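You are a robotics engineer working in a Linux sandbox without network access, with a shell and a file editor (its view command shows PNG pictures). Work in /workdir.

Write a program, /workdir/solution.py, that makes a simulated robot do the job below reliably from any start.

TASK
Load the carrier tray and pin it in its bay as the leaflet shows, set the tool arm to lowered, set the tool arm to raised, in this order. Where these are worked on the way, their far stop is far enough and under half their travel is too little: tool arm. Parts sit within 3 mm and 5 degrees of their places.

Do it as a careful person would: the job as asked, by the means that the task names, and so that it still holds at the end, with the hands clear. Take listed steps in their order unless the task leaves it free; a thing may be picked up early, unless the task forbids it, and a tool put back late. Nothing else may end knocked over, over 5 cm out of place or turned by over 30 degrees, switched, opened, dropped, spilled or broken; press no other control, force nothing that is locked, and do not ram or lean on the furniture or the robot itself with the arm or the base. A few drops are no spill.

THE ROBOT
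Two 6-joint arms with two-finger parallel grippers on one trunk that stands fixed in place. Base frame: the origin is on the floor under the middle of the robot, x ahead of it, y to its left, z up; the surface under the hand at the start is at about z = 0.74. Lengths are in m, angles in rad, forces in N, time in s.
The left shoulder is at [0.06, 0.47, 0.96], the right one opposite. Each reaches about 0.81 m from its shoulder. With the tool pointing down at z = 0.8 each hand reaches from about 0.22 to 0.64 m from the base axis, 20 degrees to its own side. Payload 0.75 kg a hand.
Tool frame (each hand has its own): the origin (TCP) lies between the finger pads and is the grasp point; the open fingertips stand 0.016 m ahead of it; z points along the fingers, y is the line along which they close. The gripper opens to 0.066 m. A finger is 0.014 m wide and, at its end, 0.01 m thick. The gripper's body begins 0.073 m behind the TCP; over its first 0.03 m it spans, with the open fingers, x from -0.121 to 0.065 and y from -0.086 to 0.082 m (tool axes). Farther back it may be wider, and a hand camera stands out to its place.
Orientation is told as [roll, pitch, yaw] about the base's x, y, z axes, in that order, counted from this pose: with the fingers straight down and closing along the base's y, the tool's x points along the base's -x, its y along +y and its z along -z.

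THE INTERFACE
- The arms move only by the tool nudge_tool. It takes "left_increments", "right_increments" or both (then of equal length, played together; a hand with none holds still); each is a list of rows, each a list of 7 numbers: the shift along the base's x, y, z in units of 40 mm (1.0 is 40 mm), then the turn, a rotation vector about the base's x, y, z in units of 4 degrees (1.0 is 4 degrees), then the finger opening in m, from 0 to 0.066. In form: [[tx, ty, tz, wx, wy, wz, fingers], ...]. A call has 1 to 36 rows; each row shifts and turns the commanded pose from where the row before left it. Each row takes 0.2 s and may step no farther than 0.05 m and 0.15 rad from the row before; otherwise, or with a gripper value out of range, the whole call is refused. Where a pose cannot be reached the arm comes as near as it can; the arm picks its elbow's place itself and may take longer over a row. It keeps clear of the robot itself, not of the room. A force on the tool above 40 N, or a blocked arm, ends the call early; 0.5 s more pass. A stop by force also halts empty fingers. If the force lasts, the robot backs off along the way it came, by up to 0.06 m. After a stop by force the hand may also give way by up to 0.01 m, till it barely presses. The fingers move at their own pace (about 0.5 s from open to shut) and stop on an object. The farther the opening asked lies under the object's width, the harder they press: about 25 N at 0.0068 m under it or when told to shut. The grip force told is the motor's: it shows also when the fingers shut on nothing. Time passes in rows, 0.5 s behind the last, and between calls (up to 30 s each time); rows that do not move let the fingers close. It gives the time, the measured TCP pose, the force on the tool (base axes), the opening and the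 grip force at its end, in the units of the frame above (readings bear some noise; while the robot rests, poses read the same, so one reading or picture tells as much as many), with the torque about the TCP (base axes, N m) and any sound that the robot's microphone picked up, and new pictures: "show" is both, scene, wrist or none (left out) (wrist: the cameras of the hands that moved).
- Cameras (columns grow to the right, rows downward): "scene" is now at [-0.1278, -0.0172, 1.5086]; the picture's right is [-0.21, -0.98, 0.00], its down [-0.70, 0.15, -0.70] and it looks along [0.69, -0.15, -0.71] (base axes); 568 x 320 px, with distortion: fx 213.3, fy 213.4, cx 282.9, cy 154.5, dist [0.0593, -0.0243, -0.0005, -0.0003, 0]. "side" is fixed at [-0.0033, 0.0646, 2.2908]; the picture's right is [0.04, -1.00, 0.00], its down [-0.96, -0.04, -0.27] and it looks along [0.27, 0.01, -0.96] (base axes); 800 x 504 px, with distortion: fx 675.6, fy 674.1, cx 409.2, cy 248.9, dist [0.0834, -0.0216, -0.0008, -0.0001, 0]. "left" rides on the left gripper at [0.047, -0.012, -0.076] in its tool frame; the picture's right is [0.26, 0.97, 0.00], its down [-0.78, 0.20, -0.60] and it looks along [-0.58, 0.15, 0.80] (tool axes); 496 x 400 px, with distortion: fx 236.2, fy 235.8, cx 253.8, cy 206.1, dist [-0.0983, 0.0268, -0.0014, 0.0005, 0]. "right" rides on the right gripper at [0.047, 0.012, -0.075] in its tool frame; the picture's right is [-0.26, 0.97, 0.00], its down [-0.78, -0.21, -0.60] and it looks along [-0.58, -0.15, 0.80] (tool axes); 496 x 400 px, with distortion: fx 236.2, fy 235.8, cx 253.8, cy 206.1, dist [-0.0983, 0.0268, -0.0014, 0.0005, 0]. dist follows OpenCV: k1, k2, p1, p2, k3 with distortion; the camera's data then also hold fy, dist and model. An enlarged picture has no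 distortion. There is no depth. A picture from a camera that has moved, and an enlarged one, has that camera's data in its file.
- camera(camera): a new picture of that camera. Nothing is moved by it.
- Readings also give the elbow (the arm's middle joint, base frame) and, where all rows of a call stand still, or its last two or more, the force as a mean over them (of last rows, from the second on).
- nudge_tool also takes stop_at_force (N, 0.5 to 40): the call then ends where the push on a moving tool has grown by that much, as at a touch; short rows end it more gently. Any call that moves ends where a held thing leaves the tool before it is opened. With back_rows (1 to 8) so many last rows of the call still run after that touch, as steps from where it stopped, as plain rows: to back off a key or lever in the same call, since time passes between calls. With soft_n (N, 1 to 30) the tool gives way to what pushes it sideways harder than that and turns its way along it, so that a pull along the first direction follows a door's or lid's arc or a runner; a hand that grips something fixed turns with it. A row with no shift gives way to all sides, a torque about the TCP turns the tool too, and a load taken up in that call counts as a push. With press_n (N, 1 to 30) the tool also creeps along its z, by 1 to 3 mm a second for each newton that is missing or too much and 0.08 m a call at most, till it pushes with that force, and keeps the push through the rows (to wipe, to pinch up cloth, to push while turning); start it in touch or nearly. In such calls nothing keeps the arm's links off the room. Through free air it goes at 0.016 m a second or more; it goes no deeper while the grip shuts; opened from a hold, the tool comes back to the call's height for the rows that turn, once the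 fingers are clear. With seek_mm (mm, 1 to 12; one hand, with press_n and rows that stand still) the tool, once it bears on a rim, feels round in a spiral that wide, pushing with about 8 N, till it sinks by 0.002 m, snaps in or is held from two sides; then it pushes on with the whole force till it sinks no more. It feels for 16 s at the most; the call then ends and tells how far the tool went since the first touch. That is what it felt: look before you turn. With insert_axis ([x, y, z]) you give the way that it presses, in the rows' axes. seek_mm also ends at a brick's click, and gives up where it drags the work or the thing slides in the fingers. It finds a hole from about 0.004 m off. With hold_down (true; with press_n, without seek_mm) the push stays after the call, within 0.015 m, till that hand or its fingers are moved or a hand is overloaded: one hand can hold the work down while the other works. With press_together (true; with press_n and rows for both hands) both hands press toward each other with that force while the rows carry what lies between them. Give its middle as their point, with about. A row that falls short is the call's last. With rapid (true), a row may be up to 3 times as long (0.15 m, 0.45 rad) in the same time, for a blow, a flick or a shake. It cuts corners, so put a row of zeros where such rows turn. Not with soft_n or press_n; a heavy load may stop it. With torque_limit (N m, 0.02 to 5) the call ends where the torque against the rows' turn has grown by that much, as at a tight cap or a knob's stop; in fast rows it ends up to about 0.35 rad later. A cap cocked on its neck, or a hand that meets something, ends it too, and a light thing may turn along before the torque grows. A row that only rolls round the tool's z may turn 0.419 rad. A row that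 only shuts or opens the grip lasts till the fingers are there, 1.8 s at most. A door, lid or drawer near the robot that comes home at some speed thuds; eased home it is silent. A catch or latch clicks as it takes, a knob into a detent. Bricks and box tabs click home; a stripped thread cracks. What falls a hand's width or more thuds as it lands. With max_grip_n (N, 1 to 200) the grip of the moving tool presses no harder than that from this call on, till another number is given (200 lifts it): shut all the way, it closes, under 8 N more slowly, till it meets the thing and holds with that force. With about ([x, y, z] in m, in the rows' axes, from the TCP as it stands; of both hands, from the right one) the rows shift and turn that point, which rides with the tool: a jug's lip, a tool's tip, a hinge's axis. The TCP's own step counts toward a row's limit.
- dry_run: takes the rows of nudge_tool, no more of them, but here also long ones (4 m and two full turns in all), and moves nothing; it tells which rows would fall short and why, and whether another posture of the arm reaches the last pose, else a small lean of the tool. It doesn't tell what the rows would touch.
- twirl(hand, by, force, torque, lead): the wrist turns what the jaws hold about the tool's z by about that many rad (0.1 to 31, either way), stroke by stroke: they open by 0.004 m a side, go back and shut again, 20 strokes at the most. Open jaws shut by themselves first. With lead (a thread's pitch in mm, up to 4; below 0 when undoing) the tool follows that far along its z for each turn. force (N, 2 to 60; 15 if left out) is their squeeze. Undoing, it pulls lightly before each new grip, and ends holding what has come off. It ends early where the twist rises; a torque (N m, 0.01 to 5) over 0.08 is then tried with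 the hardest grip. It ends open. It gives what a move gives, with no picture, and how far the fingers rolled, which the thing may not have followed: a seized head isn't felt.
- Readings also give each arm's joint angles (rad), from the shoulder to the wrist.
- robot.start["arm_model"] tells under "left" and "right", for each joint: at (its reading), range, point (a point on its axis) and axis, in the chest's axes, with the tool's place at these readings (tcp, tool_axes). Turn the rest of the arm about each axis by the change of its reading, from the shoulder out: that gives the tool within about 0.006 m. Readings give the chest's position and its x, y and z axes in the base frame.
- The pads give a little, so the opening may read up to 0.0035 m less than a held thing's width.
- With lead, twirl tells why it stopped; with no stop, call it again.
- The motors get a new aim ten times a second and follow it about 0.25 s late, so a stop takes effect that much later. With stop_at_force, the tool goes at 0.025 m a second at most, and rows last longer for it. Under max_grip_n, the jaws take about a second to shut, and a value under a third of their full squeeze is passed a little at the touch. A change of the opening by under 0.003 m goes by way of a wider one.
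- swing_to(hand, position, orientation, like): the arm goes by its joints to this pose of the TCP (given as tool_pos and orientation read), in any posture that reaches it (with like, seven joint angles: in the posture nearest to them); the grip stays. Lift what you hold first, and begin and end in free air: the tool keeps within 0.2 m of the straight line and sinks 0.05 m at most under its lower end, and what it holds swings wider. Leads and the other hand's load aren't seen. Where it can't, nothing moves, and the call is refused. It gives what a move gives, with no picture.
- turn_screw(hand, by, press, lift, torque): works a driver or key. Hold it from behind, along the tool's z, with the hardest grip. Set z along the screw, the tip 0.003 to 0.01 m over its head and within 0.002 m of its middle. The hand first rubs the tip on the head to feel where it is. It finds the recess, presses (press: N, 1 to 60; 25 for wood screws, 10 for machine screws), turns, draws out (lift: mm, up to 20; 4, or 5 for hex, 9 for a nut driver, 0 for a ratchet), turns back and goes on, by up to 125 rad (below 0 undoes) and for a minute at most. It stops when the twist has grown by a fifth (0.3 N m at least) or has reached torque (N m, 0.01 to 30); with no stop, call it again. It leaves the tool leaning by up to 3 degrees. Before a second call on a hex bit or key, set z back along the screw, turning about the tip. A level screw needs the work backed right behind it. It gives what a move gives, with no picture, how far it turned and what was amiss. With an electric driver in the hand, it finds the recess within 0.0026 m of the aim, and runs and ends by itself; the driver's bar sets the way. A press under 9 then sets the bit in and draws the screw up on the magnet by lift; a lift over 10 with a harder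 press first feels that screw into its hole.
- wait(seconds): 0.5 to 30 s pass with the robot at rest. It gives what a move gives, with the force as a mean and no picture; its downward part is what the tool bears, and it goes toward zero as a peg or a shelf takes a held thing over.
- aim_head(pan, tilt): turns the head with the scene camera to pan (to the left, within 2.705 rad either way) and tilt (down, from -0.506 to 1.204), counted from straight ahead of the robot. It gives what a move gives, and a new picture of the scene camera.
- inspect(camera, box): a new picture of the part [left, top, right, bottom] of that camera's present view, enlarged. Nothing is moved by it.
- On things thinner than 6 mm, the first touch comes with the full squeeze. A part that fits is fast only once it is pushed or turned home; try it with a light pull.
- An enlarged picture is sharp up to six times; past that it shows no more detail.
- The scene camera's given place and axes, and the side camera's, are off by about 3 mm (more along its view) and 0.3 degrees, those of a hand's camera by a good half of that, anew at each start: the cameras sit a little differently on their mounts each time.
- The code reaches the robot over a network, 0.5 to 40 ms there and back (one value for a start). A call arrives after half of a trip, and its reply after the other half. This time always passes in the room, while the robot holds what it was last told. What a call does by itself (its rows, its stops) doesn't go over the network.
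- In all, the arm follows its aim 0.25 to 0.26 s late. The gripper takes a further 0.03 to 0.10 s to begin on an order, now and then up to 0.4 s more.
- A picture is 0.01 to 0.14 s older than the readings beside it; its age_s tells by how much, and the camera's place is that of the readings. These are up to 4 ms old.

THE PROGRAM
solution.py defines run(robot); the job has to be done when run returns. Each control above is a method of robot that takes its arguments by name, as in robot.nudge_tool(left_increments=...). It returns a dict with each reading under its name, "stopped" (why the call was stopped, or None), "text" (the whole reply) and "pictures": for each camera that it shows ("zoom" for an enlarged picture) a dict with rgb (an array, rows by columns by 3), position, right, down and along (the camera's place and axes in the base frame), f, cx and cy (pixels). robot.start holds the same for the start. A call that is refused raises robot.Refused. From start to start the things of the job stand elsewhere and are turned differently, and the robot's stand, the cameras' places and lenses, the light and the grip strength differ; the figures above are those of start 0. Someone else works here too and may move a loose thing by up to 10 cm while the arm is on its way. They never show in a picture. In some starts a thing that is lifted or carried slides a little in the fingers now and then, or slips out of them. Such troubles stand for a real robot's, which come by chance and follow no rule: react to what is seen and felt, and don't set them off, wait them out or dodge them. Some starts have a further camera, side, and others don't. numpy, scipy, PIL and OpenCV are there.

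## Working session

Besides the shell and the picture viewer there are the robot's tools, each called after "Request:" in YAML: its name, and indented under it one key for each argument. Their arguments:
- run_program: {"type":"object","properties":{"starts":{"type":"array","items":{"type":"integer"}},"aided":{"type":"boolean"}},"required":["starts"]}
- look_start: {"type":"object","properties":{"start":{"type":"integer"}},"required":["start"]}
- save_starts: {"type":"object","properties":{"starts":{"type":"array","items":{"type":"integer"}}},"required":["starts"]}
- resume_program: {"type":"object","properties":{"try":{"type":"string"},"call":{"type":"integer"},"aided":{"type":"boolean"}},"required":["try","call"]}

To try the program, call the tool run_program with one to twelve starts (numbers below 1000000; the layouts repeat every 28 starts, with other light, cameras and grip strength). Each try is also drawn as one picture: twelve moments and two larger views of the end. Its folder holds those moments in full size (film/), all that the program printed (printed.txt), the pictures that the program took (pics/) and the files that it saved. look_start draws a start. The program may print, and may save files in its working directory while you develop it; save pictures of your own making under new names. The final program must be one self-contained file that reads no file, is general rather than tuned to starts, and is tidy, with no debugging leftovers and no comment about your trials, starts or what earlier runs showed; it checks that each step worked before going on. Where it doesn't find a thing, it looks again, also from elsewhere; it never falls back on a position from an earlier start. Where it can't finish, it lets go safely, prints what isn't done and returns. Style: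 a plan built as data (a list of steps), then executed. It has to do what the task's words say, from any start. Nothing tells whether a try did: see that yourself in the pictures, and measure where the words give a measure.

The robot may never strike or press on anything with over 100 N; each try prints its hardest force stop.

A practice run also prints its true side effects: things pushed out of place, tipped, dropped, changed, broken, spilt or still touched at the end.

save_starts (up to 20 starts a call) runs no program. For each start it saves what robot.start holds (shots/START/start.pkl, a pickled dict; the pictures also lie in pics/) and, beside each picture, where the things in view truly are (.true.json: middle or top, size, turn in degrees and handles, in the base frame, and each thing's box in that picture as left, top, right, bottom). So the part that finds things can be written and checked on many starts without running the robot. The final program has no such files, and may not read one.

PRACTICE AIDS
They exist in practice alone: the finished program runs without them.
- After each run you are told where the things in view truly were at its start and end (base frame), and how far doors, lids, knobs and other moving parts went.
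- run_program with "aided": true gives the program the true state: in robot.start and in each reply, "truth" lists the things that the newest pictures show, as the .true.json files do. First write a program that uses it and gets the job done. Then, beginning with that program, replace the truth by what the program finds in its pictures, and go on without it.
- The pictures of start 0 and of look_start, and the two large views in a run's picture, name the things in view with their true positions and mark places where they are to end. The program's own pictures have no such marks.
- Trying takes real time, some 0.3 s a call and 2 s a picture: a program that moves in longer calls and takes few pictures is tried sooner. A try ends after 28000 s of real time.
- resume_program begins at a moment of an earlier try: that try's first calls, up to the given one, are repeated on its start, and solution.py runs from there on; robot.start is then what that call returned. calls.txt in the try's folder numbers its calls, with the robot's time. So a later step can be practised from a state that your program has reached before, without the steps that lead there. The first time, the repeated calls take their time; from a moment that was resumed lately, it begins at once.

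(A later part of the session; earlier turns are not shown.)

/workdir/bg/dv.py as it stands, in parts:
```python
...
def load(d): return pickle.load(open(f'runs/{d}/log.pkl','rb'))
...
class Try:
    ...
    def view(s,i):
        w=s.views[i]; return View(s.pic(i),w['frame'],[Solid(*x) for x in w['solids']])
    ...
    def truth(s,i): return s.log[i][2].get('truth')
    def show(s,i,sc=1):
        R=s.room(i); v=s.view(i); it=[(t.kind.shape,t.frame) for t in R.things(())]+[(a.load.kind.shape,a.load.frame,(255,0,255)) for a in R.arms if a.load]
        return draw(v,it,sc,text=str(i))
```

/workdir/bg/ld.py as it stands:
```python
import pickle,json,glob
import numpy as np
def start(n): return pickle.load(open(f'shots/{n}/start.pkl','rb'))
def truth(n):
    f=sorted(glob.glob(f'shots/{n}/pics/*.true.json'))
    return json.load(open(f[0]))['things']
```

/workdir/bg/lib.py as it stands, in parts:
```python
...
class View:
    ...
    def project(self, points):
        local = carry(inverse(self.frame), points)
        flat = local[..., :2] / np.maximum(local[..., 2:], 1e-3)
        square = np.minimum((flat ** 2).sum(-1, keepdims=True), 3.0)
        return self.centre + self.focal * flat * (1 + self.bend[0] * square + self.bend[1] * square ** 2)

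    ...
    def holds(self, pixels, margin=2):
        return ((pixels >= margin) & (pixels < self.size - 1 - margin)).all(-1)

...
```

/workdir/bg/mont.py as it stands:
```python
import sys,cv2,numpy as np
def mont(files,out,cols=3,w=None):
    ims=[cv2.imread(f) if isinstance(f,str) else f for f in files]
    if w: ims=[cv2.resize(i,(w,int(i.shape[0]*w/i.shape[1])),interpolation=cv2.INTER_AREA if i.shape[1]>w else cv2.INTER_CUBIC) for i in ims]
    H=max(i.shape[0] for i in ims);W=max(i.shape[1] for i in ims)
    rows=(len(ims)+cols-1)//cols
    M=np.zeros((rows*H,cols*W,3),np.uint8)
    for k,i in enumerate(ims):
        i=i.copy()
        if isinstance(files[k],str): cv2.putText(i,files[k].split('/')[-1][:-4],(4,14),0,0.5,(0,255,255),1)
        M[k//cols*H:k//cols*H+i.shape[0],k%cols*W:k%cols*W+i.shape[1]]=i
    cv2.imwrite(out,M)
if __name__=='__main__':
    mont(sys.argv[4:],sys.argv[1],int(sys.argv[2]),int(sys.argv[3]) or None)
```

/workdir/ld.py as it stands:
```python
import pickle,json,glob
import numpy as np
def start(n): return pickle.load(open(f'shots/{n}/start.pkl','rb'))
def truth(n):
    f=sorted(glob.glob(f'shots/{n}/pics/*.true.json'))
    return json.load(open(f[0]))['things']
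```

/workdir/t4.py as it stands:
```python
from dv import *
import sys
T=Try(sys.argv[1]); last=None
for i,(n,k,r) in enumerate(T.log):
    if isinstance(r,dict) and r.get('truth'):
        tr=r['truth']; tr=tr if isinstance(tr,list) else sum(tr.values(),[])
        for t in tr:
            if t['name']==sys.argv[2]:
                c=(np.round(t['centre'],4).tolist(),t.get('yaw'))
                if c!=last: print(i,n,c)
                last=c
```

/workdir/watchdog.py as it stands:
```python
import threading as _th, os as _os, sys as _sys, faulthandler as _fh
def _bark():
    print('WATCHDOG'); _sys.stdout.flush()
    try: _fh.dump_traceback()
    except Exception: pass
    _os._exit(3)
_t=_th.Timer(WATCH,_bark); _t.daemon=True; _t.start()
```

```bash
cd /workdir; grep " hop " runs/023_start2/dev.txt | cut -c1-190; python3 t4.py 023_start2 "tool arm" | head -4; python3 - <<'EOF'
from dv import *
L=pickle.load(open('layouts.pkl','rb'))
for n in range(28):
    for t in L[n]['things']:
        if t.get('tilt',0)>30 and t['name'] in('sample coil','index pin'): print(n,t)
import ld
T=Try('023_start2'); print([t for t in T.truth(0) if t.get('tilt',0)>30])
ids=[i for i in T.views if T.views[i]['eye']=='scene' and i<60][-9:]
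for i in ids:
    v=T.view(i); p=v.project(np.array([.41,-.16,.76]))
    if v.holds(p,40): print(i,p); cv2.imwrite('pics/m.png',cv2.resize(T.show(i,1),None,fx=1.5,fy=1.5))
EOF
```

```text
[61 256s]   hop black coil right relay 6.9 from [559.2 -255.1 737.9|0.3 -0.1 120.6] to [428.3 -14.5 750.0|0.0 0.0 180.0] lean 30 w 0.0065 gc 2.33
[78 297s]   hop black coil left final 0.2 from [429.2 -13.1 750.0|0.0 0.0 180.0] to [434.9 282.9 752.0|0.0 0.0 121.5] lean 15 w 0.0065 gc 0.17
[100 360s]   hop blue coil right relay 4.8 from [496.4 -46.9 748.7|0.0 -0.0 87.9] to [388.3 -14.2 750.0|-0.0 -0.0 -150.0] lean 45 w 0.0065 gc 1.17
[118 397s]   hop blue coil left final 0.2 from [390.0 -12.8 750.0|-0.0 -0.0 -150.0] to [498.7 179.9 751.6|-0.5 -0.9 121.7] lean 15 w 0.0065 gc 0.17
[140 453s]   hop red coil right relay 3.8 from [559.4 -390.9 737.8|-0.1 -0.5 86.4] to [428.3 -14.5 750.0|-0.0 -0.0 -150.0] lean 15 w 0.0065 gc 0.17
[157 490s]   hop red coil left final 0.2 from [427.9 -15.5 750.0|-0.0 -0.0 -150.0] to [460.2 155.0 750.0|0.0 -0.4 121.7] lean 15 w 0.0065 gc 0.17
[180 565s]   hop black coil right relay 10.8 from [581.2 -76.0 748.8|0.0 -0.1 -35.0] to [348.1 -54.0 750.0|0.0 0.0 90.0] lean 45 w 0.003 gc 6.0
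[199 637s]   hop black coil left final 0.3 from [348.4 -52.9 750.0|0.0 0.0 90.0] to [427.3 207.2 749.2|-0.3 -0.7 121.6] lean 15 w 0.0065 gc 0.17
[223 706s]   hop blue coil right relay 3.7 from [322.4 -224.4 740.3|0.1 0.3 -45.3] to [348.1 -54.0 750.0|0.0 0.0 30.0] lean 0 w 0.0065 gc 0.33
[239 743s]   hop blue coil left final 0.2 from [347.8 -53.8 750.0|0.0 0.0 30.0] to [397.9 258.7 751.2|-0.5 -0.1 121.6] lean 15 w 0.0065 gc 0.17
[277 840s]   hop red coil right relay 30.4 from [470.2 -191.4 745.6|-46.1 -89.8 86.9] to [440.8 6.2 753.8|-65.6 -65.6 71.6] lean 75 w 0.0065 gc 5.0
[297 900s]   hop red coil right relay 9.4 from [440.6 5.7 753.8|-65.6 -65.6 71.6] to [388.3 -14.2 750.0|-0.0 -0.0 -120.0] lean 45 w 0.0065 gc 2.42
[316 931s]   hop red coil left final 1.9 from [390.2 -13.3 750.0|-0.0 -0.0 -120.0] to [472.1 226.6 752.1|-0.7 0.0 121.5] lean 15 w 0.0065 gc 0.17
[343 983s]   hop pin right relay 3.9 from [281.6 -0.6 738.7|0.3 -0.0 0.5] to [306.9 -253.7 740.0|0.0 0.0 30.0] lean 30 w 0.02 gc 0.2
[362 1013s]   hop tray left final 0.5 from [450.6 216.3 739.1|-0.3 -1.0 121.5] to [423.0 -54.4 750.0|-0.0 -0.0 -90.3] lean 10 w 0.0295 gc 0.5
[415 1104s]   hop pin right final 1.8 from [307.8 -254.1 740.0|0.0 0.0 30.0] to [415.3 -53.2 741.0|-0.0 -0.0 -150.2] lean 30 w 0.02 gc 0.2
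0 start ([0.555, -0.071, 0.981], None)
449 nudge_tool ([0.555, -0.071, 0.977], None)
450 nudge_tool ([0.555, -0.071, 0.906], None)
451 nudge_tool ([0.555, -0.071, 0.901], None)
2 {'name': 'sample coil', 'centre': [0.441, -0.203, 0.747], 'size': [0.046, 0.017, 0.067], 'yaw': 120.0, 'tilt': 95, 'foot_top_z': [0.731, 0.763], 'box': [113, 116, 137, 146]}
7 {'name': 'sample coil', 'centre': [0.457, -0.169, 0.747], 'size': [0.046, 0.017, 0.067], 'yaw': 138.0, 'tilt': 84, 'foot_top_z': [0.736, 0.759], 'box': [95, 116, 121, 139]}
8 {'name': 'index pin', 'centre': [0.405, 0.108, 0.76], 'size': [0.02, 0.02, 0.041], 'yaw': -178.0, 'tilt': 90, 'foot_top_z': [0.748, 0.772], 'box': [249, 159, 273, 171]}
9 {'name': 'index pin', 'centre': [0.605, 0.266, 0.75], 'size': [0.02, 0.02, 0.041], 'yaw': -18.0, 'tilt': 90, 'foot_top_z': [0.736, 0.764], 'box': [282, 248, 297, 260]}
10 {'name': 'sample coil', 'centre': [0.414, -0.113, 0.747], 'size': [0.046, 0.017, 0.067], 'yaw': 122.0, 'tilt': 84, 'foot_top_z': [0.736, 0.759], 'box': [152, 128, 161, 137]}
[{'name': 'sample coil', 'centre': [0.441, -0.203, 0.747], 'size': [0.046, 0.017, 0.067], 'yaw': 120.0, 'tilt': 95, 'foot_top_z': [0.731, 0.763]}]
52 [245.37 122.81]
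```

View /workdir/pics/m.png

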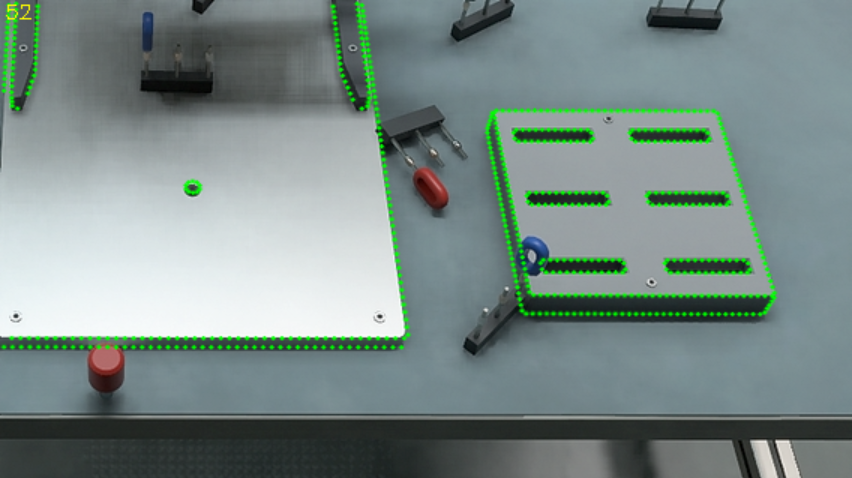

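```bash
cd /workdir; ls bg; tail -c 2500 bg/a.txt; echo ------; tail -c 2500 bg/b.txt; ps aux | grep -c mock; wc -l src/*.py; cat dev.sh mk.sh
```

```text
a.txt
b.txt
dv.py
layouts.pkl
ld.py
lib.py
mock.py
mont.py
shots
2 61s calls 139 rows 1612 gap 4 blaR>4/15 blaL0/15 redR>7/30 redL0/15 blaR>4/0 blaL0/15 bluR>5/45 bluL0/15 redR>13/50 redL2/15 load coil 6: there is no way to get at the blue coil Not done: load coil 6, clear the tray's way, bring the tray to the bay 
18 71s calls 238 rows 2746 gap 2 bluL1/15 redR>12/50 redL0/15 blaR>5/45 blaL0/15 blaR>5/15 blaL2/15 bluR>4/15 bluL0/15 redR>5/15 redL2/15 pinR>4/30 traL0/0 traR1/10 pinR2/30 handler 90 
22 77s calls 235 rows 2766 gap 2 bluL0/15 redR>6/65 redL0/15 blaR>4/15 blaL0/15 redR>7/55 redL0/15 bluR>4/15 bluL1/15 blaR>8/45 blaL0/15 pinR>4/30 traL0/0 traL1/10 pinR2/30 handler 90 
11 83s calls 218 rows 2477 gap 2 blaL0/15 redR>3/15 redL0/15 bluR>4/15 bluL0/15 bluL>12/45 bluL2/15 blaR>4/15 blaL0/15 redR>8/65 redL2/15 traL0/0 traR1/10 pinL2/30 handler 90 
19 71s calls 201 rows 2249 gap 2 blaL0/15 blaL1/30 redR>9/55 redL2/15 bluL>5/55 bluL0/15 redR>5/15 redL2/15 bluR>5/15 bluL2/15 traL0/0 traR1/10 pinL2/30 handler 90 
0 70s calls 204 rows 2312 gap 2 redL0/15 blaL0/15 bluL0/0 redR>8/55 redL0/0 blaR>7/45 blaL2/0 bluR>6/0 bluL2/15 pinR>4/30 traL0/0 traR1/10 pinR2/30 handler 90 
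4 53s calls 201 rows 2220 gap 2 bluL0/15 blaL1/30 redL1/30 redR>7/15 redL2/15 bluR>6/30 bluL2/0 blaR>6/30 blaL2/15 pinR>4/30 traL0/0 traL1/10 pinR2/30 handler 90 
6 50s calls 186 rows 2070 gap 2 blaL0/15 blaL1/30 bluL3/30 redL>9/65 redL2/15 redR>7/45 redL2/15 bluR>5/15 bluL2/15 traL0/0 traL1/10 pinL2/30 handler 90 
8 86s calls 229 rows 2525 gap 2 redL1/15 blaR>8/30 blaL0/15 bluL>8/45 bluL0/15 blaR>8/45 blaL2/15 bluR>7/65 bluL2/15 redR>7/30 redL2/15 pinL>10/45 traL0/0 traR1/10 pinR2/30 handler 90 
------
3 77s calls 219 rows 2507 gap 2 blaL1/30 redR>4/15 redL0/15 redR>5/15 redL2/15 blaL>13/50 blaL0/15 bluR>5/55 bluL0/15 bluR>8/45 bluL2/15 traL0/0 traR1/10 pinL2/30 handler 90 
14 63s calls 212 rows 2335 gap 2 bluL0/15 bluL>5/45 bluL0/15 blaR>10/50 blaL0/15 redR>4/15 redL0/15 redR>5/15 redL2/15 blaL>8/55 blaL2/15 traL0/0 traL1/10 pinL2/30 handler 90 
23 76s calls 226 rows 2646 gap 2 bluL1/30 blaR>4/15 blaL0/15 blaR>5/30 blaL0/15 redR>10/55 redL2/15 redR>6/30 redL2/15 bluR>6/65 bluL0/15 pinR>7/45 traL1/10 traR1/10 pinR2/30 handler 90 
21 67s calls 216 rows 2420 gap 2 blaL0/15 bluL>11/45 bluL0/15 bluR>4/15 bluL0/15 redL>5/45 redL0/15 blaR>5/15 blaL2/15 redR>5/15 redL2/15 traL0/0 traL1/10 pinL2/30 handler 90 
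20 62s calls 203 rows 2325 gap 2 bluL1/30 blaL2/30 redR>6/65 redL0/15 bluR>4/15 bluL0/15 blaR>6/65 blaL0/15 redR>8/75 redL2/15 traL0/0 traL1/10 pinL2/30 handler 90 
1 90s calls 234 rows 2726 gap 2 redL1/30 bluR>4/15 bluL0/15 blaR>4/15 blaL0/15 bluR>4/15 bluL0/15 redR>8/65 redL2/15 blaR>7/45 blaL2/15 pinR>4/30 traL1/10 traR0/0 pinR2/30 handler 90 
5 73s calls 207 rows 2413 gap 2 bluL0/15 redL1/30 redR>4/0 redL0/15 bluR>5/15 bluL2/15 blaR>4/30 blaL0/15 blaR>7/55 blaL2/15 traL0/0 traR1/10 pinL2/30 handler 90 
7 112s calls 241 rows 2710 gap 2 redL>6/65 redL0/15 blaR>4/15 blaL0/15 blaR>33/100 redR>4/15 redL0/15 bluR>6/45 bluL0/15 bluL>7/55 bluL2/15 blaL>9/45 blaL2/15 traL0/0 traR1/10 pinL2/30 handler 90 
5
    96 src/a_head.py
   201 src/b_shapes.py
   185 src/c_vision.py
   229 src/d_arm.py
   307 src/e_room.py
   363 src/f_know.py
   664 src/g_job.py
  2045 total
#!/bin/bash
# dev.sh WATCH_SECONDS [STOP_AT]
./mk.sh
(echo "WATCH=$1; STOP_AT='$2'"; cat watchdog.py lib.py; python3 -c "print('_HOOKS='+repr(open('hooks.py').read()))"; cat devwrap.py) > solution.py
python3 -m py_compile solution.py && echo built
#!/bin/bash
# builds lib.py from src
cat src/*.py > lib.py
```

```bash
cd /workdir; cat src/a_head.py src/b_shapes.py
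```

```text
"""Loads the carrier tray, pins it in its bay and works the tool arm down and up."""
import copy
import itertools
from collections import Counter
from dataclasses import dataclass, replace
from functools import cache, partial
from typing import Callable

import cv2
import numpy as np
from scipy.optimize import least_squares
from scipy.spatial import ConvexHull
from scipy.spatial.transform import Rotation

MM = 0.001
DEG = np.pi / 180
EX, EY, EZ = np.eye(3)


class Trouble(Exception):
    """A step didn't work; the message says what was seen or felt."""


# ---------------------------------------------------------------- rigid motions

def turn(vectors):
    return Rotation.from_rotvec(np.reshape(vectors, (-1, 3))).as_matrix().reshape(np.shape(vectors) + (3,))


def turn_of(matrix):
    return Rotation.from_matrix(matrix[:3, :3]).as_rotvec()


def pose(position=(0, 0, 0), rotation=np.eye(3)):
    out = np.zeros(np.broadcast_shapes(np.shape(position)[:-1], np.shape(rotation)[:-2]) + (4, 4))
    out[..., :3, :3], out[..., :3, 3], out[..., 3, 3] = rotation, position, 1
    return out


def shift(x=0.0, y=0.0, z=0.0):
    return pose((x, y, z))


def spin(axis, angles):
    return pose(rotation=turn(np.multiply.outer(angles, axis)))


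def motion(vector):
    return pose(vector[:3], turn(vector[3:]))


def inverse(frame):
    return pose(-frame[:3, :3].T @ frame[:3, 3], frame[:3, :3].T)


def carry(frame, points):
    return np.asarray(points) @ frame[:3, :3].T + frame[:3, 3]


def unit(vectors):
    return vectors / (np.linalg.norm(vectors, axis=-1, keepdims=True) + 1e-12)


def heading(frame):
    return np.arctan2(frame[1, 0], frame[0, 0])


def lean(frame):
    return np.arccos(np.clip(frame[2, 2], -1, 1))


def apart(a, b, point=(0, 0, 0)):
    """How far a point of a thing moves between two of its poses, and the angle between them."""
    return np.linalg.norm(carry(a, point) - carry(b, point)), np.linalg.norm(turn_of(inverse(a) @ b))


def between(a, b, share):
    return pose(a[:3, 3] + share * (b[:3, 3] - a[:3, 3]), turn(share * turn_of(b @ inverse(a))) @ a[:3, :3])


def corners(low, high):
    return np.array(list(itertools.product(*zip(low, high))), float)


def grid(xs, ys, step, z=0.0):
    return np.array(list(itertools.product(np.arange(*xs, step), np.arange(*ys, step), [z])))


def level_axes(sideways):
    """Three directions as columns: level across this direction, along it, and upward."""
    across = unit(np.cross(sideways, EZ))
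    return np.c_[across, sideways, np.cross(across, sideways)]


def levelled(frame, z):
    return shift(*frame[:2, 3], z) @ spin(EZ, heading(frame))


# ---------------------------------------------------------------- shapes of the things

DARK, RED, BLUE, CREAM, BRIGHT, ANY = range(6)      # how the inside of an outline differs from its outside
NONE = np.zeros(3)
DIRECTIONS = np.vstack([np.eye(3), -np.eye(3), unit(corners((-1, -1, -1), (1, 1, 1)))])


class Solid:
    """A convex body that hides what lies behind it."""

    def __init__(self, points, planes=None):
        self.points = np.asarray(points, float)
        self.planes = np.unique(ConvexHull(self.points).equations.round(6), axis=0) if planes is None else planes

    def at(self, frame):
        normals = self.planes[:, :3] @ frame[:3, :3].T
        return Solid(carry(frame, self.points), np.c_[normals, self.planes[:, 3] - normals @ frame[:3, 3]])


def hidden(solids, points, eye):
    """Which of the points an eye can't see for the solids."""
    if not solids:
        return np.zeros(len(points), bool)
    planes = np.vstack([solid.planes for solid in solids])
    firsts = np.cumsum([0] + [len(solid.planes) for solid in solids[:-1]])
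    start, end = points @ planes[:, :3].T + planes[:, 3], planes[:, :3] @ eye + planes[:, 3]
    share = start / np.where(start == end, 1e-12, start - end)
    enter = np.maximum.reduceat(np.where(start > end, share, 0), firsts, 1)
    leave = np.minimum.reduceat(np.where(start <= end, share, 1), firsts, 1)
    return (np.maximum(enter, 0) < np.minimum(leave, 1)).any(1)


class Shape:
    """Points along the edges by which a thing is seen. It is built in mm and gives its outline in m."""

    def __init__(self, middle, spacing):
        self.middle, self.spacing = np.array(middle) * MM, spacing
        self.table, self.solids = np.zeros((0, 19)), []

    def edge(self, a, b, kind, out=NONE, faces=(NONE, NONE), shown=0, radius=0.0, swell=0.0):
        """An edge that is seen where just so many of its two faces are shown to the eye."""
        a, b = np.array(a, float), np.array(b, float)
        count = max(1, round(np.linalg.norm(b - a) / self.spacing))
        rows = [np.r_[(a + share * (b - a)) * MM, unit(b - a), out, faces[0], faces[1], shown, radius * MM, swell * MM, kind]
                for share in (np.arange(count) + 0.5) / count]
        self.table = np.vstack([self.table] + rows)

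    def rim(self, path, kind, face=EZ):
        """A line on a face, with the inside on the left of the path."""
        for a, b in zip(np.array(path, float), np.array(path[1:], float)):
            self.edge(a, b, kind, unit(np.cross(b - a, face)), (face, NONE), 1)

    def tube(self, path, radius, kind, swell=0.0):
        """A wire, which is thicker by the swell to either side along x."""
        for (a, b), side in itertools.product(zip(path, path[1:]), (1, -1)):
            self.edge(a, b, kind, radius=side * radius, swell=swell)

    def ball(self, centre, radius, kind):
        for way in DIRECTIONS[[2, 6, 8, 10, 12]]:
            self.tube([centre - 0.1 * way, centre + 0.1 * way], radius, kind)

    def prism(self, loop, low, high, kind, crease=None, upright=True, inset=0.3, foot=None):
        """A body between two heights, over a convex anticlockwise loop."""
        loop = np.array(loop, float)
        ring = [np.c_[loop, np.full(len(loop), z)] for z in (low, high)]
        sides = unit(np.cross(np.roll(ring[0], -1, 0) - ring[0], EZ))
        for k, side in enumerate(sides):
            after = (k + 1) % len(loop)
            self.edge(ring[0][k], ring[0][after], foot or kind, unit(side - EZ), (side, -EZ), 1)
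            self.edge(ring[1][k], ring[1][after], kind, unit(side + EZ), (side, EZ), 1)
            if crease is not None:
                self.edge(ring[1][k], ring[1][after], crease, unit(side - EZ), (side, EZ), 2)
            if upright:
                self.edge(ring[0][k], ring[1][k], kind, unit(side + sides[k - 1]), (side, sides[k - 1]), 1)
        body = np.vstack(ring)
        self.hide(body - inset * np.sign(body - body.mean(0)))

    def hide(self, points):
        self.solids.append(Solid(np.asarray(points) * MM))

    def outline(self, eye):
        """The edge points that an eye sees, with each one's direction, outward direction and kind."""
        points, along, out, first, second = self.table[:, :15].reshape(-1, 5, 3).transpose(1, 0, 2)
        shown, radius, swell, kind = self.table[:, 15:].T
        sight = unit(eye - points)
        across = np.cross(along, sight)
        keep = ((first * sight).sum(1) > 0).astype(int) + ((second * sight).sum(1) > 0) == shown
        keep &= np.linalg.norm(across, axis=1) > 0.2
        across = unit(across) * radius[:, None]
        points, out = points + across + np.outer(swell * np.sign(across[:, 0]), EX), out + unit(across)
        keep[keep] = ~hidden(self.solids, points[keep], eye)
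        return points[keep], along[keep], out[keep], kind[keep].astype(int)


def oblong(x0, x1, y0, y1):
    return [(x0, y0), (x1, y0), (x1, y1), (x0, y1)]


def circle(radius, x=0.0, y=0.0, count=20):
    return [(x + radius * np.cos(a), y + radius * np.sin(a)) for a in np.arange(count) * 2 * np.pi / count]


def closed(loop, z):
    return [(x, y, z) for x, y in list(loop) + [loop[0]]]


def coil_shape(colour, spacing):
    """A coil stands on its bar, which lies along x and bears three posts, with the ring over the +x end."""
    pitch, post, tip = 19.6, 1.2, 41.1                      # the posts' spacing, radius and height
    height, bend, wire, straight = 53.0, 6.05, 2.4, 5.85    # the ring's middle, its radii and half its straight sides
    swell = 0.85
    shape, fine = Shape((8, 0, 30), spacing), spacing < 3
    shape.prism(oblong(-23, 23, -3.95, 3.95), 0, 11.7, DARK, ANY if fine else None)
    for x in (-pitch, 0, pitch):
        shape.tube([(x, 0, 14.7), (x, 0, 26)], post, ANY)
    for x in (-pitch, 0):
        shape.tube([(x, 0, 35), (x, 0, tip)], post, ANY)
        if fine:
            shape.ball((x, 0, 30.4), 2.55, ANY)
            shape.rim(closed(circle(post, x, count=6), tip), ANY)
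    arc = [(bend * np.cos(a), bend * np.sin(a) + straight) for a in np.linspace(0, np.pi, 9)]
    loop = arc + [(-y, -z) for y, z in arc]
    path = np.array([(pitch, y, height + z) for y, z in loop + loop[:1]])
    shape.tube(path, wire, colour, swell)
    for a, b in ((0, 3), (3, 5), (5, 8), (8, 9), (9, 12), (12, 14), (14, 17), (17, 18)):
        shape.hide((path[[a, b], None] + (wire - 0.5 + swell * EX) * DIRECTIONS).reshape(-1, 3))
    return shape


def pin_shape(spacing):
    """The pin stands on its tip."""
    shaft, head, crown = 3.9, 9.9, 8.3          # radii
    neck, shoulder, top = 19.5, 39.2, 41.0      # heights
    shape = Shape((0, 0, 26), spacing)
    shape.tube([(0, 0, 3), (0, 0, neck - 1)], shaft, ANY)
    shape.tube([(0, 0, neck + 1), (0, 0, shoulder - 1)], head, RED)
    shape.prism(circle(head), neck + 0.3, shoulder, RED, upright=False)
    shape.prism(circle(crown, count=14), shoulder - 3, top, RED, upright=False)
    shape.hide([(x, y, z) for z in (0.5, neck + 3) for x, y in circle(shaft - 0.5, count=8)])
    shape.hide([(x, y, z) for radius, z in ((head - 0.3, shoulder), (crown - 0.3, top - 0.2)) for x, y in circle(radius)])
    return shape


POCKETS = [(x, y) for y in (22.1, -22.1) for x in (-60.9, 0, 60.9)]     # far row first, from the left


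def tray_shape(spacing):
    """The tray's origin is under the middle of its body; the tongue points along -y."""
    shape = Shape((0, -20, 15), spacing)
    shape.prism(oblong(-98.3, 98.3, -46.2, 46.2), 1, 24, CREAM, BRIGHT, inset=1.5, foot=ANY)
    shape.prism(oblong(-18, 18, -160, -44), 1, 9.7, CREAM, BRIGHT, upright=False, foot=ANY)
    shape.prism(oblong(-8.3, 8.3, -111.4, -82.6), 9.7, 35, DARK)
    shape.rim(closed(circle(4.5, 0, -141.6, 12), 9.7), DARK)
    for x, y in POCKETS:
        shape.rim(closed(oblong(x - 24, x + 24, y - 4.55, y + 4.55), 22.85), DARK)
    return shape


def bay_shape(spacing):
    """The bay's origin is on the bench under the middle of the tray's body when home; its axes are the tray's."""
    plate, top = 10, 23     # heights
    guide = [(106.5, -80), (113, -80), (113, 57), (99.5, 57), (99.5, -50)]
    shape = Shape((0, -90, 10), spacing)
    shape.prism(oblong(-119, 119, -248, 62), 0, plate, ANY, BRIGHT, upright=False)
    shape.rim(closed(circle(4.6, 0, -142, 10), plate), DARK)
    for loop in (guide, [(-x, y) for x, y in guide[::-1]], oblong(-101.5, 101.5, 47, 57)):
        shape.prism(loop, plate, top, DARK)
    return shape


def head_shape(spacing):
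    """The tool arm's head with its handle, in the bay's axes, when raised."""
    reach, half, height, radius = 169.5, 28.6, 198, 6.8     # of the handle
    shape = Shape((60, 0, height), spacing)
    shape.prism(oblong(-72, 102, -36, 36), 191, 202.5, ANY)
    shape.tube([(reach, 8 - half, height), (reach, half - 8, height)], radius, DARK)
    for y in (-half, half):
        shape.tube([(106, y, height), (reach - 8, y, height)], radius, DARK)
    return shape


def leaflet_shape(spacing):
    """The printed face of the leaflet with its drawing of the tray, from the middle of its lower edge."""
    tongue = closed(oblong(-88.8, -46.5, 15.6, 107.2), 0)
    shape = Shape((-40, 150, 0), spacing)
    shape.rim(closed(oblong(-210, 210, 0, 306), 0), ANY)
    for path in (closed(oblong(-185.6, 54.6, 107.2, 228), 0), tongue[:3], tongue[3:]):
        shape.rim(path, CREAM)
    shape.rim(closed(oblong(-77.8, -57.5, 56.8, 89.5), 0), DARK)
    return shape


def rack_shape(spacing):
    """The empty rack beside the bay, from under its middle."""
    shape = Shape((0, 0, 20), spacing)
    shape.prism(oblong(-70, 70, -67.8, 67.8), 0, 20, ANY, BRIGHT)
    for x, y in itertools.product((-36, 36), (-48, 0, 48)):
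        shape.rim(closed(oblong(x - 24.1, x + 24.1, y - 4.4, y + 4.4), 20), DARK)
    return shape
```

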